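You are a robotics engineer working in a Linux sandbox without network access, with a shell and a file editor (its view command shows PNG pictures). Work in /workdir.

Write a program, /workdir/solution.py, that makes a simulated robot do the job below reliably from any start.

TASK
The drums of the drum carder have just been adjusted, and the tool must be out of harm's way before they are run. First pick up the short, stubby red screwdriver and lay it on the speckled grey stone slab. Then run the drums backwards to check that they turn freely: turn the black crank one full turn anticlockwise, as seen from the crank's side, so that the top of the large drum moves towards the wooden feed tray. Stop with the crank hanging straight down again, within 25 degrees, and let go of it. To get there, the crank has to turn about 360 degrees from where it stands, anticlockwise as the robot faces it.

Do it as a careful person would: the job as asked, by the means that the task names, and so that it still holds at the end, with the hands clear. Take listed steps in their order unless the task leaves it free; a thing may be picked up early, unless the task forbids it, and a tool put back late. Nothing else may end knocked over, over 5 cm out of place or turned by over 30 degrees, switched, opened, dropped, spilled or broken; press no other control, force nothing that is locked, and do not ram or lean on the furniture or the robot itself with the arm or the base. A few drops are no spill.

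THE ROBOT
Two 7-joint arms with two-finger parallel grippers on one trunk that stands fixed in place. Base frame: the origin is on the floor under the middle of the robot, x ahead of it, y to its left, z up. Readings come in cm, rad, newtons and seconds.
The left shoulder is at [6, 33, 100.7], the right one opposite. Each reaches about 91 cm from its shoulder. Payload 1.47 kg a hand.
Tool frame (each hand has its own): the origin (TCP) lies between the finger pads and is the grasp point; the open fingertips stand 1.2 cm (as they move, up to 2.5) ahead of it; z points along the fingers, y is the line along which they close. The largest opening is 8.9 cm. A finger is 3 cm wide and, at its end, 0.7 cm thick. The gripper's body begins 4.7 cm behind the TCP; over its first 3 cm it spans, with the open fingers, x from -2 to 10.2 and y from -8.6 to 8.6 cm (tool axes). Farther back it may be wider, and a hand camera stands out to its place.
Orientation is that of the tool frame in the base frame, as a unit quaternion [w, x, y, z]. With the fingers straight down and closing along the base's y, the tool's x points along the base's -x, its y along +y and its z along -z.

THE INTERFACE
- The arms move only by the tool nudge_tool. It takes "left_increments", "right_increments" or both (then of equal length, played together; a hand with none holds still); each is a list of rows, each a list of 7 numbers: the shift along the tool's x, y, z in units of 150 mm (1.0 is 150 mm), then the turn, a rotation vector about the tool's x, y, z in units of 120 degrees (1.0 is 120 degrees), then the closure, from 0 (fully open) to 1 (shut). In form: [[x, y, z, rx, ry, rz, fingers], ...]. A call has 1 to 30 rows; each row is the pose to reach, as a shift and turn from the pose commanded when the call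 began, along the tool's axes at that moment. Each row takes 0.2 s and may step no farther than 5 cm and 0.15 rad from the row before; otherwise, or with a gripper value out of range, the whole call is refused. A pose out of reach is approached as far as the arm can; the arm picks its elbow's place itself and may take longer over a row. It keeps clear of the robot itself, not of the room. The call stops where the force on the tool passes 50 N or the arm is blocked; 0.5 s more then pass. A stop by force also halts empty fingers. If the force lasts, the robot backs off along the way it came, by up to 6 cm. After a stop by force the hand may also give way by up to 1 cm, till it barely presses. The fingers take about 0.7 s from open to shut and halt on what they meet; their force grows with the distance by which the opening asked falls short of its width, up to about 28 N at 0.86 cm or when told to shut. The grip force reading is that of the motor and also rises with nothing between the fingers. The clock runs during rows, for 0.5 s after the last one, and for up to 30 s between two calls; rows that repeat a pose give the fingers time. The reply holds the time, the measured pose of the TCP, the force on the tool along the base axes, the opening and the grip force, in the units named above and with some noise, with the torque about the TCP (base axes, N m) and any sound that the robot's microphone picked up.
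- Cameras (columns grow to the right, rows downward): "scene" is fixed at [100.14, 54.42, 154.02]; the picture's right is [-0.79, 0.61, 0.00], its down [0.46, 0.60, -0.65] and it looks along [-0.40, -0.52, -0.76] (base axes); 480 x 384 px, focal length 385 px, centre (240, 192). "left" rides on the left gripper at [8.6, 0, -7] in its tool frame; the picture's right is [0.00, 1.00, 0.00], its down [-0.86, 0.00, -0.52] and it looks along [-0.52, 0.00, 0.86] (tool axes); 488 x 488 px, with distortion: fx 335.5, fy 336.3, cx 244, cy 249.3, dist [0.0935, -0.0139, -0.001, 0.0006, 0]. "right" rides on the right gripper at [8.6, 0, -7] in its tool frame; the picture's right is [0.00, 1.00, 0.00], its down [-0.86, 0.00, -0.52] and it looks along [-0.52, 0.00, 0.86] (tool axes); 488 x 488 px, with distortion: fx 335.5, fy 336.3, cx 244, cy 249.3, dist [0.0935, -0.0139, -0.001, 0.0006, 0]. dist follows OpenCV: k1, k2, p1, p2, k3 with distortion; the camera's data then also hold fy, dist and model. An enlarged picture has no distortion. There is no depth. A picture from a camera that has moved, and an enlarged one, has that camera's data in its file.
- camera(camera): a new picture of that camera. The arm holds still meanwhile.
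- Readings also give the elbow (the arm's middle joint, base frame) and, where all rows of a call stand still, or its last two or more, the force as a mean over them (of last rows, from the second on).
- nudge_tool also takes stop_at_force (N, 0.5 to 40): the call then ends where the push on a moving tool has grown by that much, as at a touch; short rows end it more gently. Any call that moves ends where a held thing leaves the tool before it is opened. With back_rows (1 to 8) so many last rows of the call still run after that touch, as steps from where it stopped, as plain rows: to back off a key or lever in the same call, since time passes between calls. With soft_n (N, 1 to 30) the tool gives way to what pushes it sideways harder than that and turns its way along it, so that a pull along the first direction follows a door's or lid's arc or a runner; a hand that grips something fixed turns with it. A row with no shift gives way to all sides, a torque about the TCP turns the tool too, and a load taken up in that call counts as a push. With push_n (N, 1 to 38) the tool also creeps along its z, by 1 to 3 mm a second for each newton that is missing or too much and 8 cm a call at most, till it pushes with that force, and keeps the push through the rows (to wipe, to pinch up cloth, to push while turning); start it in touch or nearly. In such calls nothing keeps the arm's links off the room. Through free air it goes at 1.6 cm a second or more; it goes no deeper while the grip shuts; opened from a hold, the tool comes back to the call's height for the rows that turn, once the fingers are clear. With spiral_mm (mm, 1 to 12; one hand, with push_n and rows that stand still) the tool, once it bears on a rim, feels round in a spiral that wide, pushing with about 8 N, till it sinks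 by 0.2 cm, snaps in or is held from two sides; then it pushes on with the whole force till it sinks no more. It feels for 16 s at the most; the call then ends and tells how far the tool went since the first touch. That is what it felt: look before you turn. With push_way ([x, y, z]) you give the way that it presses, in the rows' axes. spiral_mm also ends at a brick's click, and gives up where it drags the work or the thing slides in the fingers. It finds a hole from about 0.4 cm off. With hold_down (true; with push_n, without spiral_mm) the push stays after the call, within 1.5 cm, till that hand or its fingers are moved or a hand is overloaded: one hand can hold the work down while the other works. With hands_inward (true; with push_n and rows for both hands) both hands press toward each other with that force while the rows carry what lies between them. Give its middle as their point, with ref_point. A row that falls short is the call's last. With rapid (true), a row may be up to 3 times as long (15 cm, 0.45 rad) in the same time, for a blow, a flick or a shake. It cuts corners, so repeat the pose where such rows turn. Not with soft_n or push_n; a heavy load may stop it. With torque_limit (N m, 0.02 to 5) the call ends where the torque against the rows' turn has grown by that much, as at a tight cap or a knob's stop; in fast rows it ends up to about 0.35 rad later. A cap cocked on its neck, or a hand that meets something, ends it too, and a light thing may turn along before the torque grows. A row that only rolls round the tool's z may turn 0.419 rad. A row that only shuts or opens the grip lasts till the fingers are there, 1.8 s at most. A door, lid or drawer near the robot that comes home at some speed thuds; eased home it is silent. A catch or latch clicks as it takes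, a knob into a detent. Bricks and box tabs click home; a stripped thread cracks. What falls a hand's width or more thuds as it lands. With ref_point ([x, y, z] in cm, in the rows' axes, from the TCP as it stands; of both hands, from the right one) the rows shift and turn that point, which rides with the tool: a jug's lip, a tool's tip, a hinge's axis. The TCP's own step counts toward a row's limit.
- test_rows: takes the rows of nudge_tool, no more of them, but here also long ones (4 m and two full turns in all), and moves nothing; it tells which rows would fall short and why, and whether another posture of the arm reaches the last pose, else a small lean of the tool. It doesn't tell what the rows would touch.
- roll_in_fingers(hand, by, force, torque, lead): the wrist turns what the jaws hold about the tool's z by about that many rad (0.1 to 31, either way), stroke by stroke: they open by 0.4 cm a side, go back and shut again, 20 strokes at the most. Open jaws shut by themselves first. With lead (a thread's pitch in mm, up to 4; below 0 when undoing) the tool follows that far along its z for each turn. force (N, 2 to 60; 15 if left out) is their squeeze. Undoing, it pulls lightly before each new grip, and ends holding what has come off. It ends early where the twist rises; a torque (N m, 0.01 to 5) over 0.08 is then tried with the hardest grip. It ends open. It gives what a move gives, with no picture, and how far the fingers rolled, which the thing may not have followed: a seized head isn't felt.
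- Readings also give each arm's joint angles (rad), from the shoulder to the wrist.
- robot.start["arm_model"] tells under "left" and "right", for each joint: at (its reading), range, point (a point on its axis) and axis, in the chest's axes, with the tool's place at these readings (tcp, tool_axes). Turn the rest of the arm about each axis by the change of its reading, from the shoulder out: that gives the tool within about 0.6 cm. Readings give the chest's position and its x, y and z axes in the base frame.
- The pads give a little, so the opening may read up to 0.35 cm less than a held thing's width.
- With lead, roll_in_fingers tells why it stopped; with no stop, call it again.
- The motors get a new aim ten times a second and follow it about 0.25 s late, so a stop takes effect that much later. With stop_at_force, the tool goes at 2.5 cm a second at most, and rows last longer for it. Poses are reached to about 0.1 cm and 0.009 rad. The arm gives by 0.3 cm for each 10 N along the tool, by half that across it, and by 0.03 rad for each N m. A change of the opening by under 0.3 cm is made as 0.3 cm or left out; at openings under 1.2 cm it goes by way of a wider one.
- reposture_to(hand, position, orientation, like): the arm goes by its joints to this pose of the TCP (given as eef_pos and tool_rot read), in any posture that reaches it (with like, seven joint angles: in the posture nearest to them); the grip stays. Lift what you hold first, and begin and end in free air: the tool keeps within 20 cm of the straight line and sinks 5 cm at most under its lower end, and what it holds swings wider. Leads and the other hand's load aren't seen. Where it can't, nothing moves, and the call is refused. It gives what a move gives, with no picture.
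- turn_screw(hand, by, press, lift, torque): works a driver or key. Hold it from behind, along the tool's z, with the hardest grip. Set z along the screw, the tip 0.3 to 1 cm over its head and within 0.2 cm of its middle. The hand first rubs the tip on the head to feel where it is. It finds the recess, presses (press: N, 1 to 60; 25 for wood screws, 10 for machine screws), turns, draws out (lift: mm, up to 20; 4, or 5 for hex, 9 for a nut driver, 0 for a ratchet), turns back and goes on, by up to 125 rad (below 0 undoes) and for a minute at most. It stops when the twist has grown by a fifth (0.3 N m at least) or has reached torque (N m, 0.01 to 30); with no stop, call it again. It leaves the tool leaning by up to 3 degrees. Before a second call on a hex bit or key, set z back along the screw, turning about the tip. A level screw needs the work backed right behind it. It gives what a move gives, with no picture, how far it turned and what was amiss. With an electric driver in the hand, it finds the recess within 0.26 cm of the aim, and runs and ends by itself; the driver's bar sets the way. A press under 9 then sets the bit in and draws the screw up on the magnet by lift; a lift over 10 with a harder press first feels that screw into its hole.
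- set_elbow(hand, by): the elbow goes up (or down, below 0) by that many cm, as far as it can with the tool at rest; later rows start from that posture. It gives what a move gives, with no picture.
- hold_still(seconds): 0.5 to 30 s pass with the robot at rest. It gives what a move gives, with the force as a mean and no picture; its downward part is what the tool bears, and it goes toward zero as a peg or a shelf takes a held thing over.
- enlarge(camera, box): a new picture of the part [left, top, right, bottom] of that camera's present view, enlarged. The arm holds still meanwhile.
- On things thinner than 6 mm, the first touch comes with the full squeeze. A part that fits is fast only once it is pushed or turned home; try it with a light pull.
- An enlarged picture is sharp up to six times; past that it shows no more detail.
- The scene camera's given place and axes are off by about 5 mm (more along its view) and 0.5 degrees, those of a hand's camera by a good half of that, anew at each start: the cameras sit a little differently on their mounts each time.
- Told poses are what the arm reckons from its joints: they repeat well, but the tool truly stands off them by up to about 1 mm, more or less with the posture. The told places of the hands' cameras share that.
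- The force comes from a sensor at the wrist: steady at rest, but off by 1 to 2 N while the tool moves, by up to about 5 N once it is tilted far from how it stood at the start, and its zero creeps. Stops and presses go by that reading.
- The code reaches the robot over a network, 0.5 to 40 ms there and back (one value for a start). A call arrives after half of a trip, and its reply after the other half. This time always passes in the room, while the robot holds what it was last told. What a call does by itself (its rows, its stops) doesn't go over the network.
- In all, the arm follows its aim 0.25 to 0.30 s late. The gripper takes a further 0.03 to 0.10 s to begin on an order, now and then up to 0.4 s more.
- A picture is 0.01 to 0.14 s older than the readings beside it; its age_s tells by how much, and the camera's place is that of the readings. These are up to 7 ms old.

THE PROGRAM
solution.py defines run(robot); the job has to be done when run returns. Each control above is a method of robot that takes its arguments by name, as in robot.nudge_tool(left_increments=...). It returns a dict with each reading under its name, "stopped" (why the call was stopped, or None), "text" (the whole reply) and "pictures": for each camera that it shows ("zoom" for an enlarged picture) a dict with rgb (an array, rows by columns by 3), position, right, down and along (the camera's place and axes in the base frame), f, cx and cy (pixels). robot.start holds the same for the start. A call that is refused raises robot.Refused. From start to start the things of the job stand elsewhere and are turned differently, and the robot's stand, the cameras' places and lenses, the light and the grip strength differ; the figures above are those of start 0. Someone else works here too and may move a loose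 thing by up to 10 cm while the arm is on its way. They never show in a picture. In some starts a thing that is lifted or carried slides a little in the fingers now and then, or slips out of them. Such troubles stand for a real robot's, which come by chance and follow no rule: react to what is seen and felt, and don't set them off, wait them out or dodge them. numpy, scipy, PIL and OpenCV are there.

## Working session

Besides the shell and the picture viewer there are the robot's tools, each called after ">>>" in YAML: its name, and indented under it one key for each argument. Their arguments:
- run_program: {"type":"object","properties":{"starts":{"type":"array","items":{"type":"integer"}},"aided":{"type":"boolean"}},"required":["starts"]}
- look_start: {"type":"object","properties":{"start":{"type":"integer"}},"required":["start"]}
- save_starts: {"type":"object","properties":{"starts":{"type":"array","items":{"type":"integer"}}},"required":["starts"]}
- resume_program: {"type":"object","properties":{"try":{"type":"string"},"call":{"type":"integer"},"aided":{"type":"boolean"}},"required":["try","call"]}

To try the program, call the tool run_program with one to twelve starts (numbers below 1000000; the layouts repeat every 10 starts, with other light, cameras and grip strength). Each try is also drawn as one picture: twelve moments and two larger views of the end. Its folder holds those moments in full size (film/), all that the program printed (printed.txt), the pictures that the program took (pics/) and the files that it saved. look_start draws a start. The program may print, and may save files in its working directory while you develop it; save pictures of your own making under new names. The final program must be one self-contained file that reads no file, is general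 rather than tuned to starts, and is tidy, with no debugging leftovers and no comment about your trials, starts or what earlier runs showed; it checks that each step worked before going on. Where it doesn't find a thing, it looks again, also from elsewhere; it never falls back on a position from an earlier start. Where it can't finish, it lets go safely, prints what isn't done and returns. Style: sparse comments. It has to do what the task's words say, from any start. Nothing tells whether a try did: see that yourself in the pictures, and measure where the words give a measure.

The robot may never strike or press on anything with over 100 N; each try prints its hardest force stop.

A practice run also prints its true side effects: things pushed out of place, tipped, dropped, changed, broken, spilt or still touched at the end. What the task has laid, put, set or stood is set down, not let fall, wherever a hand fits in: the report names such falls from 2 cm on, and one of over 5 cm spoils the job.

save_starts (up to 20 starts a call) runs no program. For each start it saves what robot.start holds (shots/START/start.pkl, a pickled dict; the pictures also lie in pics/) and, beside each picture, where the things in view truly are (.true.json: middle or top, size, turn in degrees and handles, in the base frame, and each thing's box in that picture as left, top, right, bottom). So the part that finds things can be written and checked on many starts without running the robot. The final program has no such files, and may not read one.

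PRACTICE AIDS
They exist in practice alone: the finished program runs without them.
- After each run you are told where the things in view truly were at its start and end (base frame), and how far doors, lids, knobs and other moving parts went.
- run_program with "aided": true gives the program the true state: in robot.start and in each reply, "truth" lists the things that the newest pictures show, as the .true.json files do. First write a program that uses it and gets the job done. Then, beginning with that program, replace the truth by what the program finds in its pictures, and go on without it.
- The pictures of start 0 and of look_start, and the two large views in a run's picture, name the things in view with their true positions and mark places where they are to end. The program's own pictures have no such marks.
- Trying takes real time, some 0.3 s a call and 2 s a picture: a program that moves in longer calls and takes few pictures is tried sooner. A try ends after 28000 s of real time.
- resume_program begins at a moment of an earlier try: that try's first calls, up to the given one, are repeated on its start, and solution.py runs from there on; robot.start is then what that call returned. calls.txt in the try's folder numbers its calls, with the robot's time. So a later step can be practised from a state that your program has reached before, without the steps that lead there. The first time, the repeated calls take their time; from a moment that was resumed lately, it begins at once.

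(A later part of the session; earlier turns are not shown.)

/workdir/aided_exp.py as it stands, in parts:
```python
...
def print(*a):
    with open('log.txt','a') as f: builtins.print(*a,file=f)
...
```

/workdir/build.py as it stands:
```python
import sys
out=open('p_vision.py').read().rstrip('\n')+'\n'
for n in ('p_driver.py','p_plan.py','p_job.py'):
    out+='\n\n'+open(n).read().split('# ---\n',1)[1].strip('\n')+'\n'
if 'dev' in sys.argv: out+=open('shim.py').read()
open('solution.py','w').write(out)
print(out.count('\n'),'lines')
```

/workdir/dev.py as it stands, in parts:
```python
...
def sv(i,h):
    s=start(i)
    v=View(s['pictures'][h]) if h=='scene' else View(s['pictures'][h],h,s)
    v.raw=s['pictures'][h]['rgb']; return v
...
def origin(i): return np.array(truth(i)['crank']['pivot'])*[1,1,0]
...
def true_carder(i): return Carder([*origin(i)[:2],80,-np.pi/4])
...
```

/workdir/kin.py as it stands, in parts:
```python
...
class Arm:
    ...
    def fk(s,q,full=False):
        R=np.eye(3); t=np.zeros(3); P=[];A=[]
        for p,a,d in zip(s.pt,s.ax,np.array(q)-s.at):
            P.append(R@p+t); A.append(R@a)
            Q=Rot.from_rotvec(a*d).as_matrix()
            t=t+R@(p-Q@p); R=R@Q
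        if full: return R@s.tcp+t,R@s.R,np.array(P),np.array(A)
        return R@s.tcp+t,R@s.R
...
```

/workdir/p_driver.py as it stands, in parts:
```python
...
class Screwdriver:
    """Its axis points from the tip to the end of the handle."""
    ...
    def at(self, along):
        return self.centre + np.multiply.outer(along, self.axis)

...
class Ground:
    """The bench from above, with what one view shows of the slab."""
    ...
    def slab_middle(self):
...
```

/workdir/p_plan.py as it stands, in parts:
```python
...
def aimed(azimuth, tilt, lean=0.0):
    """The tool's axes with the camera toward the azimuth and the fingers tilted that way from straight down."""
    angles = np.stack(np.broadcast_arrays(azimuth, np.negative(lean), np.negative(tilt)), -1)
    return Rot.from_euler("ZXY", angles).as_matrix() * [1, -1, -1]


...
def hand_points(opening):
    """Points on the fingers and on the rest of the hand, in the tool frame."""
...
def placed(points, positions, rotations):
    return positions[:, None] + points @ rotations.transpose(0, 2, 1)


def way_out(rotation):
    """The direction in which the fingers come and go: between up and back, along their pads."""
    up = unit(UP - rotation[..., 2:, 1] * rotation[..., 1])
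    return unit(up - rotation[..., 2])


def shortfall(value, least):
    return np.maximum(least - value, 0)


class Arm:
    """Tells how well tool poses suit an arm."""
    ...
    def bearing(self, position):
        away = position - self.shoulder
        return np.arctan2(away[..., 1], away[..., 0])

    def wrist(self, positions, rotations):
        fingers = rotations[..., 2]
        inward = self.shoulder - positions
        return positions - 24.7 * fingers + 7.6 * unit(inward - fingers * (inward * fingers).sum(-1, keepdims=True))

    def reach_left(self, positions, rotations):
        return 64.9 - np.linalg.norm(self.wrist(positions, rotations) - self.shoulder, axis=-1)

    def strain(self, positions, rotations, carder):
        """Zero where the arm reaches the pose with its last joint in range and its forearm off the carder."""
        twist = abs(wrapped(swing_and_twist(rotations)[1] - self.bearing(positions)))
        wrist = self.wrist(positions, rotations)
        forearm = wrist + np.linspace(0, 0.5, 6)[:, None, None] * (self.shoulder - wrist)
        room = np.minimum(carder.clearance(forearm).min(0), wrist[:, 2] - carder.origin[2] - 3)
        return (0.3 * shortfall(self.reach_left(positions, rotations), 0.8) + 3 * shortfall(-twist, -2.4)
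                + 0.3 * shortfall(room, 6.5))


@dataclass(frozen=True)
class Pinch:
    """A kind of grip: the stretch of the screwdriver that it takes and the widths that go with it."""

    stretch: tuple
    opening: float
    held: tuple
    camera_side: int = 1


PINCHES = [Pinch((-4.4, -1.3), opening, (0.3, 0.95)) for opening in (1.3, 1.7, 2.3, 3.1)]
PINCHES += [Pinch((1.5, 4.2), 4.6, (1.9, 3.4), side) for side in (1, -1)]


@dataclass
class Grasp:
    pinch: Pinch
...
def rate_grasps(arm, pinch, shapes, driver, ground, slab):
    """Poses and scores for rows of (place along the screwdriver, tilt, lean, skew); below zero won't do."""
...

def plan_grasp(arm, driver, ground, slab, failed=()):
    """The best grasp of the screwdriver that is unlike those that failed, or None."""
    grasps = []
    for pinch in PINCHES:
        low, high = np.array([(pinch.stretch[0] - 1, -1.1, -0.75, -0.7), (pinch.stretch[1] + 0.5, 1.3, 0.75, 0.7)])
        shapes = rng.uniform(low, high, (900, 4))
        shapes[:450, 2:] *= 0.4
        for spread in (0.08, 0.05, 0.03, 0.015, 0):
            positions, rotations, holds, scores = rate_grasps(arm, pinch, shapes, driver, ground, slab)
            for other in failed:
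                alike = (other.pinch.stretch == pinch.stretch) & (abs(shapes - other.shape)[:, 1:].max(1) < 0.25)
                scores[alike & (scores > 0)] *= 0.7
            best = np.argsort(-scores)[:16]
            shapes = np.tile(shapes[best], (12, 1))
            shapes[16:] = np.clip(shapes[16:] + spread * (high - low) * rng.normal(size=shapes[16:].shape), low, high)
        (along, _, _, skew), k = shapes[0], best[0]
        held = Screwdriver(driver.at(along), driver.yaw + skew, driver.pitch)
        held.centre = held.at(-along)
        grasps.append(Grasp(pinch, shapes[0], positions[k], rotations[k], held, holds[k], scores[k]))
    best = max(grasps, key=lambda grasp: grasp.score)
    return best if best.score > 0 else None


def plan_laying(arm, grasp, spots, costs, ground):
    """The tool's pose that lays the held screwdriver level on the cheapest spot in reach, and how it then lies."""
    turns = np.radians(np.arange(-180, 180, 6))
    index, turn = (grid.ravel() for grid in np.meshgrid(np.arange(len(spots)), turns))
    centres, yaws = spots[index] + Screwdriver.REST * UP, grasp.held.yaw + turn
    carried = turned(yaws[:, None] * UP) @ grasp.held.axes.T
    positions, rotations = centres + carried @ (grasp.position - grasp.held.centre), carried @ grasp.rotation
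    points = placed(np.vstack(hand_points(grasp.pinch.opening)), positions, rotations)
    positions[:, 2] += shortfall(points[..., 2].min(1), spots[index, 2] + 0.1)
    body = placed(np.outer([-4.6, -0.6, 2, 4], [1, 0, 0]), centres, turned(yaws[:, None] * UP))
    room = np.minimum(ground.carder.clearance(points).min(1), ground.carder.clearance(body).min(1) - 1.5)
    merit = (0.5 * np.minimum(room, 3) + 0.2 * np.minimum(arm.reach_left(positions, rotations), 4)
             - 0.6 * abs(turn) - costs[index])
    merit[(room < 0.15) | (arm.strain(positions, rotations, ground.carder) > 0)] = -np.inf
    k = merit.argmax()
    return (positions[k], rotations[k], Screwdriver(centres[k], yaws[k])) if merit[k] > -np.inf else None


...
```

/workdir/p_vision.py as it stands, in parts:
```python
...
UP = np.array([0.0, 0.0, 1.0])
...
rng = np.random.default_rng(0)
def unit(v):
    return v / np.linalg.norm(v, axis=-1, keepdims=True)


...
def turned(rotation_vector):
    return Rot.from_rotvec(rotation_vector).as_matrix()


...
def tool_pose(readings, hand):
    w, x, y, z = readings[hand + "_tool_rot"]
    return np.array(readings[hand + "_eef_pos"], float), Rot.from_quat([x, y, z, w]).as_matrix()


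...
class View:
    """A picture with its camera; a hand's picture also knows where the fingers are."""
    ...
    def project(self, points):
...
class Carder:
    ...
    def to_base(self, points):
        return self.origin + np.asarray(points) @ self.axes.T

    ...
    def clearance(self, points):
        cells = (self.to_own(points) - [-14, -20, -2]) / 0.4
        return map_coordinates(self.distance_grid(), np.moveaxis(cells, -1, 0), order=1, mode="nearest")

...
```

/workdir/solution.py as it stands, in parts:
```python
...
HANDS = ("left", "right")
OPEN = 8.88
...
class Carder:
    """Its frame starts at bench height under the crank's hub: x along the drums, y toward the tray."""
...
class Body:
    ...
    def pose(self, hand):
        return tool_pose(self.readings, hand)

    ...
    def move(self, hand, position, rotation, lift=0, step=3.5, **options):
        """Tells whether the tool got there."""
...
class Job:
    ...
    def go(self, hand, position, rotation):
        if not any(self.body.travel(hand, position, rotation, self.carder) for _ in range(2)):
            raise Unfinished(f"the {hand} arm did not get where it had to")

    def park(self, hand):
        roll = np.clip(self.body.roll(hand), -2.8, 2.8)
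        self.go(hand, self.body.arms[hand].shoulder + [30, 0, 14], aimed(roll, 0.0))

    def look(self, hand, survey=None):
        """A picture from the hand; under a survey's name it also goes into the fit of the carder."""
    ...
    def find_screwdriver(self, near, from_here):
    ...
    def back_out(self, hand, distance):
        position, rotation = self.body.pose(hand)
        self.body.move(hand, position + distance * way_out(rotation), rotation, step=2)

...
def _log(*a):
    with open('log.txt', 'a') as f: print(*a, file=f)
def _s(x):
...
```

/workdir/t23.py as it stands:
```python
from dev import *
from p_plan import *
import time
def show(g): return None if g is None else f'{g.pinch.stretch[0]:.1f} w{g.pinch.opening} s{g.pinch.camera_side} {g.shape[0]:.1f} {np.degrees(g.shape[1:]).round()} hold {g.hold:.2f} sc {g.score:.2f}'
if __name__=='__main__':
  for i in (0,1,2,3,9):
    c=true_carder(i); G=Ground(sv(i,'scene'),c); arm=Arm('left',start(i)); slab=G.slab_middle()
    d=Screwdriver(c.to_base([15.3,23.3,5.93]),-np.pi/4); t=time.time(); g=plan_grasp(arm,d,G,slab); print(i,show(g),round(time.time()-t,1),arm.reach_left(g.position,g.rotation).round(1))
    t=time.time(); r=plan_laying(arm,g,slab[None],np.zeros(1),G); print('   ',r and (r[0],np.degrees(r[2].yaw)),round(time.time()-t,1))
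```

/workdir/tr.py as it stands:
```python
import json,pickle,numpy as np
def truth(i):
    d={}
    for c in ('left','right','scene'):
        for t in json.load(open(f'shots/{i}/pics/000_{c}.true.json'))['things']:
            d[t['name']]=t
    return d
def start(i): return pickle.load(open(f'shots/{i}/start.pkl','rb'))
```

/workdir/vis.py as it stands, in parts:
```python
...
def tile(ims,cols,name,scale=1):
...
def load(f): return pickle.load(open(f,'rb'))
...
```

```bash
cd /workdir && python3 - <<'E'
s=open('p_plan.py').read()
s=s.replace('''def plan_laying(''','''def rate_drags(arm, shapes, driver, way, ground):
    """Poses and scores for rows of (place along the screwdriver, swing in x and y, twist, share of the way)."""
    along, twist, share = shapes[:, [0, 3, 4]].T
    rotations = turned(shapes[:, 1:4] * [1, 1, 0]) @ aimed(twist + arm.bearing(driver.centre), 0.0)
    fingers, body = hand_points(0.0)
    points = placed(np.vstack([fingers, body]), np.zeros((len(shapes), 3)), rotations)
    depth = points[..., 2:] - points[..., 2:].min(1, keepdims=True)
    lowest = (points * np.exp(-depth / 0.03)).sum(1) / np.exp(-depth / 0.03).sum(1)
    positions = driver.at(along) + np.outer(np.interp(along, *driver.HANDLE), UP) - lowest
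    points += positions[:, None]
    steps = [0 * positions, 1.5 * way_out(rotations), 4 * way_out(rotations), np.outer(share / 2, way), np.outer(share, way)]
    room = np.min([ground.carder.clearance(points + step[:, None]).min(1) for step in steps], 0)
    merit = (3 + np.minimum(room, 1.2) + 1.5 * share + 0.15 * np.minimum(arm.reach_left(positions, rotations), 3)
             - 0.5 * np.linalg.norm(shapes[:, 1:3], axis=1) - 0.1 * abs(twist) - 0.05 * abs(along - 2))
    fault = (shortfall(room, 0.25) + arm.strain(positions, rotations, ground.carder)
             + arm.strain(positions + steps[-1], rotations, ground.carder))
    return positions, rotations, np.where(fault > 0, -fault, merit)


def plan_drag(arm, driver, way, ground):
    """The pose of shut fingers on top of the handle and how far they can draw it along the way, or None."""
    low, high = np.array([(-0.4, -1.2, -1.2, -1.7, 0.25), (3.4, 1.2, 1.2, 1.7, 1)])
    shapes = rng.uniform(low, high, (1500, 5))
    for spread in (0.08, 0.05, 0.04, 0.03, 0.015, 0):
        positions, rotations, scores = rate_drags(arm, shapes, driver, way, ground)
        best = np.argsort(-scores)[:16]
        shapes = np.tile(shapes[best], (14, 1))
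        shapes[16:] = np.clip(shapes[16:] + spread * (high - low) * rng.normal(size=shapes[16:].shape), low, high)
    k = best[0]
    return (positions[k], rotations[k], shapes[0, 4] * way, shapes[0], scores[k]) if scores[k] > 0 else None


def plan_laying(''')
open('p_plan.py','w').write(s)
E
cat > t26.py <<'E'
import os; os.environ['OMP_NUM_THREADS']='1'; os.environ['OPENBLAS_NUM_THREADS']='1'
from t23 import *
import sys
from multiprocessing import Pool
cv2.setNumThreads(1)
def sd(r,c):
    if r is None: return '-'
    z=r[1][:,2]@c.axes
    return f's{r[3][0]:.1f} tilt{np.degrees(np.arccos(-z[2])):.0f}@{np.degrees(np.arctan2(z[1],z[0])):.0f} tw{np.degrees(r[3][3]):.0f} sh{r[3][4]:.1f} sc{r[4]:.1f}'
def job(x):
    i,a,b=x
    c=true_carder(i); G=Ground(sv(i,'scene'),c); slab=G.slab_middle()
    d=Screwdriver(c.to_base([a,b,5.93]),-np.pi/4); way=c.to_base([15,23,5.93])-d.centre
    g=plan_grasp(Arm("left",start(i)),d,G,slab)
    return f'L{i} a{a} b{b} | pinch {g and round(g.hold,2)} | L: {sd(plan_drag(Arm("left",start(i)),d,way,G),c)} | R: {sd(plan_drag(Arm("right",start(i)),d,way,G),c)}'
if __name__=='__main__':
    X=[(i,a,b) for i in (9,0,3) for a,b in ((9.6,19.3),(9.6,21),(9.6,25),(19,19.3),(21,19.3),(21,21),(21,25),(23,19.3),(23,21),(23,23),(23,25),(24.8,20),(24.8,22.5),(24.8,25))]
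    with Pool(2) as p: print('\n'.join(p.map(job,X)))
E
time python3 t26.py
```

```text
L9 a9.6 b19.3 | pinch None | L: s-0.4 tilt54@-19 tw36 sh0.8 sc4.5 | R: s3.4 tilt28@45 tw20 sh0.5 sc4.2
L9 a9.6 b21 | pinch None | L: s-0.4 tilt50@-9 tw44 sh1.0 sc5.4 | R: s3.1 tilt29@62 tw17 sh0.7 sc5.4
L9 a9.6 b25 | pinch None | L: s1.7 tilt60@-10 tw0 sh1.0 sc5.6 | R: s2.0 tilt33@49 tw25 sh1.0 sc5.6
L9 a19 b19.3 | pinch None | L: - | R: s-0.4 tilt38@23 tw16 sh0.7 sc4.3
L9 a21 b19.3 | pinch None | L: - | R: -
L9 a21 b21 | pinch None | L: - | R: s-0.4 tilt31@54 tw25 sh0.8 sc5.0
L9 a21 b25 | pinch None | L: - | R: -
L9 a23 b19.3 | pinch None | L: - | R: s-0.3 tilt36@29 tw21 sh0.7 sc4.0
L9 a23 b21 | pinch None | L: - | R: -
L9 a23 b23 | pinch None | L: - | R: -
L9 a23 b25 | pinch None | L: - | R: -
L9 a24.8 b20 | pinch None | L: - | R: -
L9 a24.8 b22.5 | pinch None | L: - | R: -
L9 a24.8 b25 | pinch None | L: - | R: -
L0 a9.6 b19.3 | pinch None | L: s-0.2 tilt50@-22 tw46 sh0.8 sc4.8 | R: s2.0 tilt16@50 tw26 sh0.6 sc5.0
L0 a9.6 b21 | pinch 0.12 | L: s0.5 tilt47@-17 tw25 sh0.8 sc5.4 | R: s1.9 tilt21@49 tw1 sh0.9 sc5.9
L0 a9.6 b25 | pinch None | L: s1.1 tilt46@-8 tw-4 sh1.0 sc5.7 | R: s2.0 tilt25@57 tw18 sh1.0 sc5.9
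L0 a19 b19.3 | pinch 0.12 | L: s-0.4 tilt59@-14 tw27 sh0.5 sc3.7 | R: s3.1 tilt36@14 tw24 sh1.0 sc5.4
L0 a21 b19.3 | pinch None | L: - | R: s2.7 tilt37@14 tw25 sh0.9 sc5.2
L0 a21 b21 | pinch 0.11 | L: - | R: s1.2 tilt29@41 tw9 sh1.0 sc5.8
L0 a21 b25 | pinch None | L: - | R: s-0.0 tilt36@24 tw-18 sh0.9 sc5.2
L0 a23 b19.3 | pinch None | L: - | R: s-0.3 tilt35@12 tw27 sh1.0 sc5.2
L0 a23 b21 | pinch None | L: - | R: s0.2 tilt28@41 tw18 sh1.0 sc5.6
L0 a23 b23 | pinch 0.24 | L: - | R: s0.1 tilt35@35 tw41 sh0.8 sc5.3
L0 a23 b25 | pinch None | L: - | R: s-0.4 tilt36@37 tw29 sh0.8 sc5.1
L0 a24.8 b20 | pinch None | L: - | R: s-0.1 tilt33@19 tw28 sh0.9 sc5.3
L0 a24.8 b22.5 | pinch None | L: - | R: s-0.0 tilt36@23 tw-5 sh1.0 sc5.4
L0 a24.8 b25 | pinch None | L: - | R: s-0.4 tilt47@16 tw-70 sh0.3 sc4.0
L3 a9.6 b19.3 | pinch None | L: s0.1 tilt42@-18 tw40 sh1.0 sc5.2 | R: s3.1 tilt22@44 tw21 sh0.5 sc4.5
L3 a9.6 b21 | pinch None | L: s1.0 tilt37@-6 tw8 sh1.0 sc5.8 | R: s1.8 tilt28@88 tw21 sh1.0 sc5.9
L3 a9.6 b25 | pinch None | L: s2.3 tilt41@-9 tw-9 sh1.0 sc5.8 | R: s2.7 tilt31@66 tw1 sh1.0 sc5.8
L3 a19 b19.3 | pinch 0.12 | L: s-0.1 tilt45@-5 tw60 sh1.0 sc5.2 | R: s2.6 tilt35@26 tw17 sh0.6 sc4.5
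L3 a21 b19.3 | pinch 0.11 | L: s-0.4 tilt51@-11 tw55 sh0.6 sc4.3 | R: s1.0 tilt36@26 tw17 sh0.9 sc4.7
L3 a21 b21 | pinch 0.11 | L: s-0.3 tilt47@0 tw67 sh0.9 sc5.1 | R: s-0.3 tilt28@68 tw18 sh1.0 sc5.6
L3 a21 b25 | pinch 0.4 | L: s-0.3 tilt51@10 tw70 sh1.0 sc5.0 | R: s-0.3 tilt46@29 tw44 sh0.5 sc4.2
L3 a23 b19.3 | pinch None | L: - | R: s-0.2 tilt29@35 tw23 sh0.9 sc4.6
L3 a23 b21 | pinch 0.11 | L: s-0.4 tilt57@-5 tw36 sh0.7 sc4.3 | R: s-0.3 tilt30@42 tw10 sh0.7 sc5.1
L3 a23 b23 | pinch 0.35 | L: s-0.4 tilt66@-10 tw-49 sh0.7 sc4.5 | R: s-0.3 tilt32@54 tw12 sh1.0 sc5.3
L3 a23 b25 | pinch None | L: s-0.4 tilt65@-3 tw-24 sh0.8 sc4.1 | R: -
L3 a24.8 b20 | pinch None | L: - | R: s-0.3 tilt33@32 tw21 sh0.6 sc4.6
L3 a24.8 b22.5 | pinch 0.1 | L: - | R: -
L3 a24.8 b25 | pinch None | L: - | R: -
real	0m48.815s
user	1m24.152s
sys	0m0.779s
```

```bash
cd /workdir && cat > t27.py <<'E'
from dev import *
import kin, p_plan
ims=[]
for i in (1,6,8):
    o=load(f'runs/005_start{i}/mid.pkl'); v=View(o['pic']); v.raw=o['pic']['rgb']
    A_=kin.Arm(start(i),'left'); t,R,P,ax=A_.fk(o['last']['left_joint angles'],True)
    arm=p_plan.Arm('left',start(i)); w=arm.wrist(t,R)
    # closest point of joint 5 axis to joint 6 axis
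    k=np.linalg.lstsq(np.c_[ax[4],-ax[5]],P[5]-P[4],rcond=None)[0]; W=P[4]+k[0]*ax[4]
    u=ax[4]*np.sign(ax[4]@(P[3]-W))
    print(i,'wrist model',w,'fk',W,'forearm dir',u,'line dir',unit(arm.shoulder-w),'elbow',o['last']['left_elbow'],'j6',ax[5],'margin',arm.reach_left(t,R).round(1))
    im=cv2.resize(v.raw,None,fx=2,fy=2,interpolation=cv2.INTER_CUBIC)
    for s in (0,8,16,24,32):
        c=W+s*u; px=v.project(c); r=v.focal[0]*4.5/((c-v.eye)@v.axes[:,2])
        cv2.circle(im,tuple(np.rint(px*2).astype(int).tolist()),int(r*2),(0,255,0),1)
    ims.append(im[:520,260:])
tile(ims,2,'v/fore.png')
E
python3 t27.py
```

```text
1 wrist model [ 64.75  14.52 114.87] fk [ 64.29  12.41 115.5 ] forearm dir [-0.99  0.09  0.09] line dir [-0.93  0.29 -0.22] elbow [30.2, 20.21, 112.4] j6 [ 0.06  0.95 -0.32] margin 1.7
6 wrist model [ 59.91   6.38 113.3 ] fk [ 59.35   5.13 113.7 ] forearm dir [-0.87  0.4   0.3 ] line dir [-0.88  0.43 -0.21] elbow [27.89, 20.51, 116.48] j6 [ 0.31  0.9  -0.32] margin 3.5
8 wrist model [ 64.59  14.48 115.  ] fk [ 64.13  12.52 115.57] forearm dir [-0.98  0.12  0.12] line dir [-0.93  0.29 -0.23] elbow [30.11, 20.7, 113.21] j6 [ 0.08  0.95 -0.31] margin 1.8
```

View /workdir/v/fore.png

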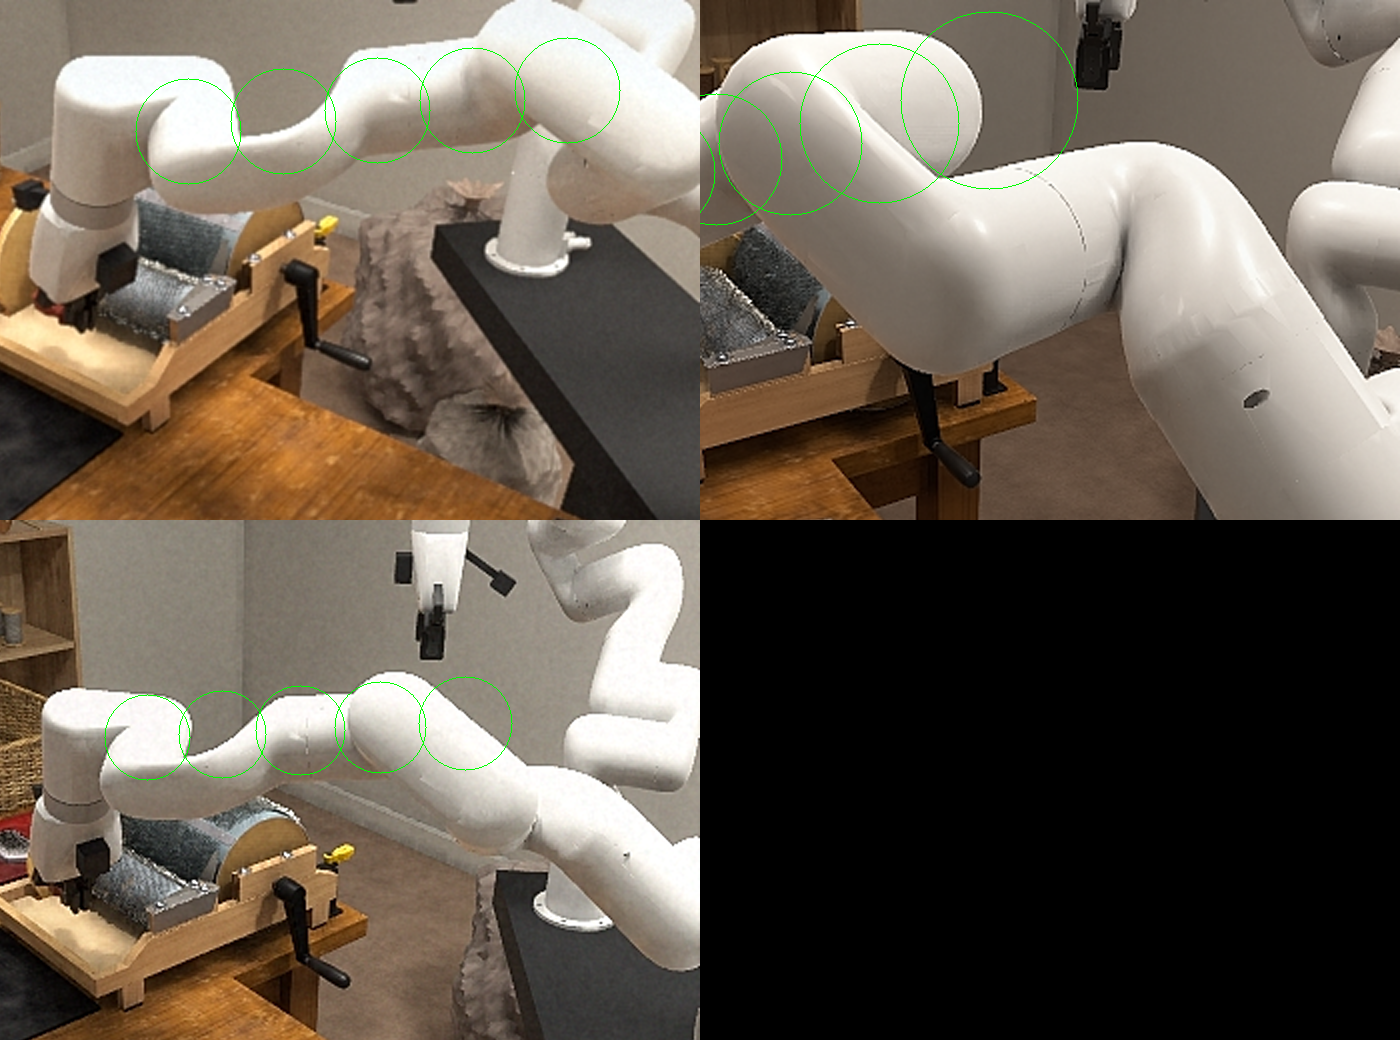

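```bash
cd /workdir && python3 -c "import scipy,numpy;print(scipy.__version__,numpy.__version__)" && cp p_plan.py p_plan_v1.py && cp p_job.py p_job_v1.py && python3 - <<'E'
s=open('p_plan.py').read()
a=s.index("        wrist = self.wrist(positions, rotations)\n        forearm"); b=s.index("@dataclass(frozen=True)")
s=s[:a]+'''        wrist = self.wrist(positions, rotations)
        inward = unit(self.shoulder - wrist)
        forearm = wrist + np.linspace(0, 24, 5)[:, None, None] * (inward + 0.2 * UP)
        bulge = 5.2 + 4 * abs(unit(np.cross(rotations[..., 2], inward))[:, 2])
        room = np.minimum(carder.clearance(forearm).min(0), wrist[:, 2] - carder.origin[2] - 3) - bulge
        return (0.3 * shortfall(self.reach_left(positions, rotations), 0.6) + 3 * shortfall(-twist, -2.4)
                + 0.3 * shortfall(room, 0))


def evolve(score, low, high):
    """The best row between the bounds, by differential evolution."""
    rows = rng.uniform(low, high, (500, len(low)))
    scores = score(rows)
    for _ in range(36):
        best = np.argsort(-scores)[:36]
        rows, scores = rows[best], scores[best]
        first, second, third = rows[rng.integers(len(rows), size=(3, 48))]
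        trials = np.clip(first + rng.uniform(0.3, 1.0, (48, 1)) * (second - third), low, high)
        rows, scores = np.vstack([rows, trials]), np.r_[scores, score(trials)]
    return rows[scores.argmax()]


'''+s[b:]
a=s.index("def plan_grasp("); b=s.index("def rate_drags(")
s=s[:a]+'''def plan_grasp(arm, driver, ground, slab, failed=()):
    """The best grasp of the screwdriver that is unlike those that failed, or None."""
    def best_of(pinch):
        def score(shapes):
            scores = rate_grasps(arm, pinch, shapes, driver, ground, slab)[-1]
            for other in failed:
                alike = (other.pinch.stretch == pinch.stretch) & (abs(shapes - other.shape)[:, 1:].max(1) < 0.25)
                scores[alike & (scores > 0)] *= 0.7
            return scores

        shape = evolve(score, (pinch.stretch[0] - 1, -1.1, -0.75, -0.7), (pinch.stretch[1] + 0.5, 1.3, 0.75, 0.7))
        (position,), (rotation,), (hold,), _ = rate_grasps(arm, pinch, shape[None], driver, ground, slab)
        held = Screwdriver(driver.at(shape[0]), driver.yaw + shape[3], driver.pitch)
        held.centre = held.at(-shape[0])
        return Grasp(pinch, shape, position, rotation, held, hold, score(shape[None])[0])

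    best = max(map(best_of, PINCHES), key=lambda grasp: grasp.score)
    return best if best.score > 0 else None


'''+s[b:]
a=s.index("    low, high = np.array([(-0.4, -1.2"); b=s.index("def plan_laying(")
s=s[:a]+'''    shape = evolve(lambda shapes: rate_drags(arm, shapes, driver, way, ground)[-1],
                   (-0.4, -1.2, -1.2, -1.7, 0.25), (3.4, 1.2, 1.2, 1.7, 1))
    (position,), (rotation,), (score,) = rate_drags(arm, shape[None], driver, way, ground)
    return (position, rotation, shape[4] * way, shape, score) if score > 0 else None


'''+s[b:]
open('p_plan.py','w').write(s)
E
sed -i 's/for i in (9,0,3)/for i in (9,3)/' t26.py; time python3 t26.py; python3 t23.py | grep hold
```

```text
1.16.1 2.3.5
L9 a9.6 b19.3 | pinch None | L: s-0.4 tilt53@-18 tw43 sh0.8 sc4.7 | R: s2.5 tilt29@43 tw17 sh0.7 sc4.5
L9 a9.6 b21 | pinch None | L: s-0.4 tilt53@-14 tw31 sh1.0 sc5.5 | R: s2.4 tilt29@67 tw17 sh0.9 sc5.6
L9 a9.6 b25 | pinch None | L: s2.0 tilt59@-9 tw-3 sh1.0 sc5.6 | R: s-0.3 tilt31@58 tw-0 sh1.0 sc5.7
L9 a19 b19.3 | pinch None | L: - | R: s2.0 tilt35@31 tw20 sh0.7 sc4.3
L9 a21 b19.3 | pinch None | L: - | R: s-0.2 tilt35@28 tw20 sh0.6 sc4.1
L9 a21 b21 | pinch 0.1 | L: - | R: s-0.4 tilt31@54 tw27 sh1.0 sc5.3
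L9 a21 b25 | pinch None | L: - | R: -
L9 a23 b19.3 | pinch None | L: - | R: s-0.4 tilt37@27 tw21 sh1.0 sc4.5
L9 a23 b21 | pinch None | L: - | R: s-0.4 tilt33@50 tw29 sh1.0 sc4.9
L9 a23 b23 | pinch None | L: - | R: s-0.3 tilt38@50 tw46 sh1.0 sc4.5
L9 a23 b25 | pinch None | L: - | R: -
L9 a24.8 b20 | pinch None | L: - | R: s-0.3 tilt35@42 tw22 sh1.0 sc4.7
L9 a24.8 b22.5 | pinch None | L: - | R: -
L9 a24.8 b25 | pinch None | L: - | R: -
L3 a9.6 b19.3 | pinch None | L: s0.4 tilt37@-15 tw38 sh0.9 sc5.0 | R: s3.4 tilt29@39 tw14 sh0.9 sc4.8
L3 a9.6 b21 | pinch 0.11 | L: s2.0 tilt36@-2 tw4 sh1.0 sc5.8 | R: s2.1 tilt25@67 tw16 sh1.0 sc5.9
L3 a9.6 b25 | pinch None | L: s2.0 tilt34@9 tw0 sh1.0 sc5.8 | R: s2.0 tilt30@67 tw-0 sh1.0 sc5.9
L3 a19 b19.3 | pinch 0.1 | L: s-0.4 tilt43@-4 tw59 sh0.8 sc4.9 | R: s-0.4 tilt27@38 tw21 sh1.0 sc5.0
L3 a21 b19.3 | pinch 0.11 | L: s-0.4 tilt42@2 tw68 sh1.0 sc5.0 | R: s-0.4 tilt35@23 tw19 sh1.0 sc5.0
L3 a21 b21 | pinch 0.1 | L: s-0.4 tilt51@-11 tw54 sh0.9 sc5.1 | R: s-0.4 tilt29@61 tw14 sh1.0 sc5.7
L3 a21 b25 | pinch 0.36 | L: s-0.4 tilt59@-9 tw-3 sh1.0 sc5.2 | R: s-0.3 tilt37@47 tw40 sh1.0 sc4.9
L3 a23 b19.3 | pinch 0.11 | L: s-0.4 tilt59@-12 tw32 sh1.0 sc4.4 | R: s1.9 tilt37@22 tw18 sh1.0 sc4.8
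L3 a23 b21 | pinch 0.1 | L: s-0.4 tilt62@-12 tw6 sh1.0 sc5.0 | R: s-0.4 tilt29@51 tw10 sh1.0 sc5.5
L3 a23 b23 | pinch 0.35 | L: s-0.1 tilt60@-5 tw-5 sh1.0 sc4.6 | R: s-0.3 tilt33@48 tw0 sh1.0 sc5.4
L3 a23 b25 | pinch 0.34 | L: s-0.4 tilt58@-3 tw94 sh0.8 sc4.0 | R: s-0.4 tilt36@53 tw3 sh1.0 sc4.5
L3 a24.8 b20 | pinch None | L: - | R: s-0.3 tilt32@31 tw22 sh1.0 sc5.2
L3 a24.8 b22.5 | pinch 0.1 | L: - | R: s-0.4 tilt34@45 tw39 sh1.0 sc5.2
L3 a24.8 b25 | pinch None | L: - | R: s-0.3 tilt39@56 tw46 sh0.9 sc4.1
0 -4.4 w1.7 s1 -2.8 [34.  7. -0.] hold 0.55 sc 5.91 1.5 2.0
1 -4.4 w1.7 s1 -3.2 [19.  5.  0.] hold 0.95 sc 6.40 1.6 4.0
2 -4.4 w1.7 s1 -3.2 [19.  5. -0.] hold 0.91 sc 6.40 1.6 3.1
3 -4.4 w1.7 s1 -2.9 [29.  6. -0.] hold 0.64 sc 6.13 1.6 3.0
9 -4.4 w2.3 s1 -2.8 [37.  7.  0.] hold 0.48 sc 5.55 1.6 1.1
real	0m35.703s
user	1m1.425s
sys	0m0.826s
```

>>> save_starts:
  starts: [114]

```text
shots/114: start.pkl, pics/000_scene.true.json, pics/000_right.true.json, pics/000_left.true.json
```

```bash
cd /workdir && tail -4 runs/010_start114/calls.txt | cut -c1-150; ls runs/010_start114/*.pkl; cat > exp1.py <<'E'

def _resume(robot, start, view):
    st = pickle.load(open(f'/workdir/shots/{start}/start.pkl','rb')); o = pickle.load(open('/workdir/'+view,'rb'))
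    class R:
        def __getattr__(s, n): return st if n == 'start' else getattr(robot, n)
    job = Job(R()); job.carder = Carder(o['place']); job.mounts = o['mounts']; job.body.readings = o['last']
    job.body.opening = {h: o['last'][h+'_width'] for h in HANDS}
    job.slab = Ground(View(st['pictures']['scene']), job.carder).slab_middle()
    return job
def run(robot):
    job = _resume(robot, 114, 'runs/010_start114/v04.pkl'); B = job.body; c = job.carder
    near = c.to_base([10,20,6])
    for hand, goal, push in (('left',(15,23),4), ('left',(22,21),4), ('right',(15,23),4), ('left',(15,19.5),0), ('left',(15,23),0)):
        B.opening['left'] = OPEN
        driver, ground = job.find_screwdriver(near, False)
        way = (c.to_base([*goal, 5.93]) - driver.centre) * [1,1,0]
        r = plan_drag(B.arms[hand], driver, way, ground)
        _log('DRAG', hand, _s(driver), r and (c.axes.T @ r[2], r[3], r[4]))
        if r is None: continue
        position, rotation, way = r[:3]
        if hand == 'right': job.park('left')
        B.opening[hand] = 0.0
        job.go(hand, position + 6*way_out(rotation), rotation); job.look(hand)
        B.move(hand, position + 1*UP, rotation, step=0.5, stop_at_force=4)
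        B.move(hand, position - 0.5*UP, rotation, step=0.25, stop_at_force=3); job.look(hand)
        _log('touch', B.pose(hand)[0] - position)
        if push: B.move(hand, B.pose(hand)[0] + way, rotation, step=0.4, push_n=push, push_way=list(-rotation[2]))
        else: B.move(hand, B.pose(hand)[0] + way - 0.08*UP, rotation, step=0.4, stop_at_force=15)
        _log('end', B.pose(hand)[0] - position - way); job.look(hand)
        job.back_out(hand, 7)
        if hand == 'right': job.park('right')
        near = driver.centre + way
    job.find_screwdriver(near, False)
E
python3 build.py dev && cat exp1.py >> solution.py
```

```text
7 17.1 s nudge_tool
8 17.1 s camera
9 18.3 s nudge_tool
10 18.3 s camera
runs/010_start114/v01.pkl
runs/010_start114/v02.pkl
runs/010_start114/v03.pkl
runs/010_start114/v04.pkl
1232 lines
```

>>> resume_program:
  try: "010_start114"
  call: 10
  aided: true

```text
start 114: the program ran to its end; ended at 108 s after 56 calls; force stops 0; side effects: none; picture: runs/012_start114/film.png
truly, at the start (base frame, cm): stubby screwdriver middle [80.3, -2.8, 85.9], turned 135.0 degrees; granite slab middle [81.2, 38.9, 80.8], turned 39.0 degrees; crank middle [52.3, -8.6, 87.0], turned to 0.0 degrees (shut 0.0, open 360.0); crank side rear block screw middle [53.8, -13.0, 93.2], turned to -0.0 degrees (shut 0.0, open 360.0); crank side bearing block middle [55.1, -11.6, 91.1], slid to -0.08 (shut -0.2, open 0.4); yellow hold-down lever middle [46.6, -22.7, 88.8], turned to 0.0 degrees (shut 0.0, open 90.0); crank side front block screw middle [59.0, -7.8, 93.2], turned to -0.0 degrees (shut 0.0, open 360.0); hold-down jaw middle [48.6, -20.6, 87.9], slid to -0.01 (shut -0.1, open 0.2); rear cap screw middle [63.5, -3.2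, 92.9], turned to -0.0 degrees (shut 0.0, open 360.0); ink pad middle [36.1, 34.0, 80.8], turned 135.0 degrees; crank grip middle [47.5, -5.8, 79.8], turned to 0.0 degrees (shut 0.0, open 360.0); fibre guard middle [64.8, -4.3, 92.9], slid to 0.0 (shut 0.0, open 0.8); fibre guard screw middle [64.8, -4.5, 92.8], turned to -0.0 degrees (shut 0.0, open 360.0); front cap screw middle [68.3, 1.7, 92.9], turned to -0.0 degrees (shut 0.0, open 360.0); large drum middle [64.7, -20.4, 90.0], turned to 0.0 degrees (shut 0.0, open 360.0); sponge middle [51.6, 46.0, 81.6]
truly, at the end (base frame, cm): stubby screwdriver middle [79.7, -2.6, 85.9], turned 138.0 degrees; granite slab middle [81.2, 38.9, 80.8], turned 39.0 degrees; front cap screw middle [68.3, 1.7, 92.9], turned to 0.0 degrees (shut 0.0, open 360.0); rear cap screw middle [63.5, -3.2, 92.9], turned to 0.0 degrees (shut 0.0, open 360.0); fibre guard middle [64.8, -4.3, 92.9], slid to 0.0 (shut 0.0, open 0.8); fibre guard screw middle [64.8, -4.5, 92.8], turned to 0.0 degrees (shut 0.0, open 360.0); small drum middle [75.3, -11.7, 88.9], turned to 0.1 degrees (shut 0.0, open 360.0); drum carder middle [70.8, -14.7, 87.7], turned 135.0 degrees; crank side bearing block middle [55.1, -11.6, 91.1], slid to -0.08 (shut -0.2, open 0.4); black sorting board middle [92.1, 1.6, 80.3], turned 135.0 degrees; yellow hold-down lever middle [46.6, -22.7, 88.8], turned to 0.0 degrees (shut 0.0, open 90.0); large drum middle [64.7, -20.4, 90.0], turned to 0.3 degrees (shut 0.0, open 360.0); pulley side bearing block middle [74.0, -30.6, 91.1], slid to 0.01 (shut -0.2, open 0.4); doffer pin middle [86.7, -25.9, 80.9], turned 134.0 degrees; wing drawer middle [77.4, 38.5, 69.5], slid to 0.0 (shut 0.0, open 30.0)
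truly, parts that move: crank turns from 0 (shut) to 360 (open) degrees: 0 at the start, 0 to 0.3 on the way, 0.3 at the end; crank side rear block screw turns from 0 (shut) to 360 (open) degrees: -0 at the start, -0 to -0 on the way, 0 at the end; crank side bearing block slides from -2 (shut) to 4 (open) mm: -0.8 at the start, -0.8 to -0.8 on the way, -0.8 at the end; yellow hold-down lever turns from 0 (shut) to 90 (open) degrees: 0 at the start, 0 to 0 on the way, 0 at the end; crank side front block screw turns from 0 (shut) to 360 (open) degrees: -0 at the start, -0 to -0 on the way, 0 at the end; hold-down jaw slides from -1 (shut) to 2 (open) mm: -0.1 at the start, -0.1 to -0.1 on the way, -0.1 at the end; rear cap screw turns from 0 (shut) to 360 (open) degrees: -0 at the start, -0 to -0 on the way, 0 at the end; crank grip turns from 0 (shut) to 360 (open) degrees: 0 at the start, 0 to 0 on the way, -0 at the end
```

```bash
cd /workdir && d=$(ls -d runs/* | tail -1); echo $d; grep -v "fit_carder\|None, inf" $d/log.txt | sed 's/TRUE granit.*//; s/; the commanded.*//; s/stopped in row/stop/' | cut -c1-150
```

```text
runs/012_start114
slab_middle  -> [80.67 38.47 81.53]
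   20.5 l n4 [ 69.25  10.68 100.93] err 0.10 w 8.84 F [0.1, 0.4, 0.5]  
view 1 left TRUE stubby [73.5, -1.4, 85.9] yaw 138.0 tilt 0 
fit_handle  -> (D[[73.63 -1.65 85.63] own [ 9.76 19.36  5.93] yaw 318.1 pitch 0.0], 0.15)
DRAG left D[[73.63 -1.65 85.63] own [ 9.76 19.36  5.93] yaw 318.1 pitch 0.0] (array([4.63, 3.27, 0.  ]), array([ 2.33, -0.61, -0.39,  0.83,  0.89]), n
   24.1 l n13 [74.4   1.75 94.02] err 0.11 w 0.0 F [0.0, -0.5, 0.7]  
view 2 left TRUE stubby [73.5, -1.4, 85.9] yaw 138.0 tilt 0 
   26.9 l n11 [76.04 -1.79 90.46] err 0.05 w 0.0 F [-0.5, -0.1, 0.1] 4 
   28.7 l n7 [76.04 -1.79 88.96] err 0.67 w 0.0 F [-0.6, -0.3, 1.1] 3 stop 7 (left hand): the force on the tool changed by as much as was asked
view 3 left TRUE stubby [73.5, -1.4, 85.9] yaw 138.0 tilt 0 
touch [0.02 0.02 0.17]
   32.1 l n15 [81.65 -2.71 89.63] err 0.87 w 0.0 F [-1.7, -1.0, 5.5]  
end [-0.85  0.03  0.16]
view 4 left TRUE stubby [78.1, -2.4, 85.9] yaw 139.0 tilt 0 
   33.6 l n4 [78.86  1.45 94.92] err 0.34 w 0.0 F [0.3, -0.2, -0.1]  
   36.8 l n13 [ 72.37   7.54 100.7 ] err 0.06 w 8.87 F [0.0, -0.2, 0.2]  
view 5 left TRUE stubby [78.1, -1.5, 85.9] yaw 139.0 tilt 0 
fit_handle  -> (D[[78.19 -1.54 85.94] own [12.93 22.65  5.93] yaw 319.4 pitch 0.0], 0.12)
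DRAG left D[[78.19 -1.54 85.94] own [12.93 22.65  5.93] yaw 319.4 pitch 0.0] (array([ 9.04, -1.61,  0.  ]), array([-0.4 , -0.91, -0.5 ,  0.  ,  1.  ])
   39.1 l n7 [77.28  3.79 94.51] err 0.10 w 0.0 F [-0.3, -0.1, 0.5]  
view 6 left TRUE stubby [78.1, -1.5, 85.9] yaw 139.0 tilt 0 
   41.9 l n11 [77.56 -0.03 90.9 ] err 0.08 w 0.0 F [-0.1, -0.2, 0.0] 4 
   43.7 l n6 [77.56 -0.03 89.4 ] err 0.38 w 0.0 F [-0.5, 0.0, 0.9] 3 stop 6 (left hand): the force on the tool changed by as much as was asked
view 7 left TRUE stubby [78.1, -1.5, 85.9] yaw 139.0 tilt 0 
touch [-0.01  0.02 -0.12]
   46.7 l n12 [80.31 -3.93 89.78] err 0.03 w 0.0 F [-0.8, 0.9, 4.0]  
   48.8 l n11 [82.84 -7.52 89.78] err 1.65 w 0.0 F [-1.2, 1.1, 4.3]  
end [-1.01  1.34 -0.12]
view 8 left TRUE stubby [82.4, -7.6, 85.9] yaw 139.0 tilt 0 
   50.2 l n4 [81.54 -1.72 95.15] err 0.30 w 0.0 F [-0.3, -0.7, -0.2]  
   52.3 l n7 [ 77.75   2.21 101.01] err 0.03 w 8.87 F [0.0, -0.1, -0.1]  
view 9 left TRUE stubby [82.3, -7.6, 85.9] yaw 139.0 tilt 0 
fit_handle  -> (D[[82.44 -7.66 85.95] own [20.14 21.33  5.93] yaw 318.4 pitch 0.0], 0.12)
DRAG right D[[82.44 -7.66 85.95] own [20.14 21.33  5.93] yaw 318.4 pitch 0.0] (array([-5.29,  1.74,  0.  ]), array([-0.35,  0.14, -0.48,  0.19,  1.  ]
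   56.5 l n16 [ 35.99  33.02 114.71] err 0.20 w 8.87 F [-0.1, 0.1, -0.8]  
   lift 4
   59.8 r n14 [ 58.88 -19.82 108.83] err 0.13 w 0.0 F [-0.3, -0.1, 0.2]  
   63.1 r n13 [80.89 -7.67 95.94] err 0.09 w 0.0 F [-1.2, -0.8, 0.3]  
view 10 right TRUE stubby [82.3, -7.6, 85.9] yaw 139.0 tilt 0 
   65.9 r n11 [82.48 -7.54 91.16] err 0.05 w 0.0 F [-0.8, -0.3, 0.7] 4 
   67.8 r n6 [82.48 -7.54 89.66] err 0.46 w 0.0 F [-0.5, -0.5, 1.3] 3 stop 6 (right hand): the force on the tool changed by as much as was asked
view 11 right TRUE stubby [82.4, -7.6, 85.9] yaw 139.0 tilt 0 
touch [ 0.02  0.01 -0.04]
   71.2 r n14 [79.97 -2.57 90.12] err 0.12 w 0.0 F [0.0, -1.4, 3.6]  
end [ 0.12 -0.05 -0.01]
view 12 right TRUE stubby [79.9, -2.7, 85.9] yaw 138.0 tilt 0 
   72.5 r n4 [78.21 -2.77 96.9 ] err 0.39 w 0.0 F [-0.7, -0.4, 0.4]  
   lift 2
   76.8 r n18 [ 35.99 -32.98 114.71] err 0.25 w 0.0 F [-0.3, 0.1, 0.4]  
   81.0 l n14 [ 72.72   7.09 101.02] err 0.06 w 8.87 F [-0.2, 0.1, 0.5]  
view 13 left TRUE stubby [79.7, -2.7, 85.9] yaw 139.0 tilt 0 
fit_handle  -> (D[[79.78 -2.81 85.99] own [14.95 22.95  5.93] yaw 318.9 pitch 0.0], 0.13)
DRAG left D[[79.78 -2.81 85.99] own [14.95 22.95  5.93] yaw 318.9 pitch 0.0] (array([ 0.02, -3.14,  0.  ]), array([ 2.22, -0.53, -0.51,  1.02,  0.94])
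   85.3 l n13 [79.48  0.47 94.3 ] err 0.07 w 0.0 F [0.0, 0.3, 0.3]  
view 14 left TRUE stubby [79.7, -2.7, 85.9] yaw 139.0 tilt 0 
   88.1 l n11 [81.81 -2.72 90.79] err 0.01 w 0.0 F [-0.1, 0.1, 0.4] 4 
   90.1 l n6 [81.81 -2.72 89.29] err 0.31 w 0.0 F [0.0, 0.3, 1.1] 3 stop 6 (left hand): the force on the tool changed by as much as was asked
view 15 left TRUE stubby [79.8, -2.7, 85.9] yaw 139.0 tilt 0 
touch [-0.04 -0.08 -0.2 ]
   92.3 l n8 [79.57 -5.04 89.51] err 0.11 w 0.0 F [0.1, 0.5, 0.4] 15 
end [-0.04  0.03 -0.31]
view 16 left TRUE stubby [79.6, -2.9, 85.9] yaw 139.0 tilt 0 
   93.7 l n4 [76.85 -1.2  94.74] err 0.05 w 0.0 F [-0.1, 0.2, -0.2]  
   96.8 l n13 [ 72.74   7.09 101.06] err 0.06 w 8.87 F [0.2, 0.3, -0.1]  
view 17 left TRUE stubby [79.6, -2.9, 85.9] yaw 139.0 tilt 0 
fit_handle  -> (D[[79.67 -2.91 85.96] own [14.91 22.75  5.93] yaw 319.0 pitch 0.0], 0.12)
DRAG left D[[79.67 -2.91 85.96] own [14.91 22.75  5.93] yaw 319.0 pitch 0.0] (array([0.03, 0.31, 0.  ]), array([ 2.  , -0.47, -0.55,  0.04,  1.  ]), n
   99.6 l n5 [79.44 -2.21 95.74] err 0.16 w 0.0 F [0.1, 0.3, 0.4]  
view 18 left TRUE stubby [79.6, -2.9, 85.9] yaw 139.0 tilt 0 
   102.3 l n11 [80.78 -4.14 91.22] err 0.09 w 0.0 F [0.1, 0.3, 0.4] 4 
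   104.3 l n6 [80.78 -4.14 89.72] err 0.42 w 0.0 F [0.4, 0.3, 1.2] 3 stop 6 (left hand): the force on the tool changed by as much as was asked
view 19 left TRUE stubby [79.6, -2.8, 85.9] yaw 139.0 tilt 0 
touch [ 0.04  0.02 -0.08]
   105.1 l n1 [81.06 -3.92 90.06] err 0.08 w 0.0 F [-0.1, 0.8, 2.2] 15 
end [ 0.    0.02 -0.09]
view 20 left TRUE stubby [79.8, -2.6, 85.9] yaw 138.0 tilt 0 
   106.4 l n4 [79.51 -1.61 96.57] err 0.23 w 0.0 F [0.1, 0.1, 0.1]  
   107.8 l n4 [ 72.76   7.12 101.03] err 0.23 w 8.87 F [-0.1, -0.2, 0.2]  
view 21 left TRUE stubby [79.7, -2.6, 85.9] yaw 138.0 tilt 0 
fit_handle  -> (D[[79.83 -2.69 85.94] own [14.87 23.05  5.93] yaw 318.5 pitch 0.0], 0.13)
```

```bash
cd /workdir && python3 - <<'E'
from dev import *
import p_plan,kin
arm=p_plan.Arm('left',start(114)); K=kin.Arm(start(114),'left')
for n in (3,4,7,8):
    l=load(f'runs/012_start114/v{n:02d}.pkl')['last']; p,R=tool_pose(l,'left')
    print(n,arm.reach_left(p,R).round(2),l['left_joint angles'],l['left_elbow'])
    if n in(4,8): print('   ',[x for x in l['text'].split('\n') if not x.startswith(('right','left','chest','clock'))][:5])
print(K.rng.T)
E
```

```text
3 6.58 [3.037, -0.991, -2.381, 1.304, -0.274, 0.442, 0.761] [32.8, 32.2, 113.59]
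4 1.77 [3.079, -1.37, -1.943, 0.813, -0.869, 0.77, 0.909] [35.31, 29.9, 104.69]
    []
7 8.11 [2.691, -1.658, -1.587, 1.306, -1.288, 0.527, 0.209] [34.6, 41.01, 98.09]
8 1.94 [3.065, -1.665, -1.499, 0.805, -1.154, 0.613, -0.003] [35.5, 29.98, 98.3]
    []
[[-3.05 -2.02 -3.05 -0.05 -3.05 -1.66 -3.05]
 [ 3.05  2.06  3.05  3.16  3.05  3.11  3.05]]
```

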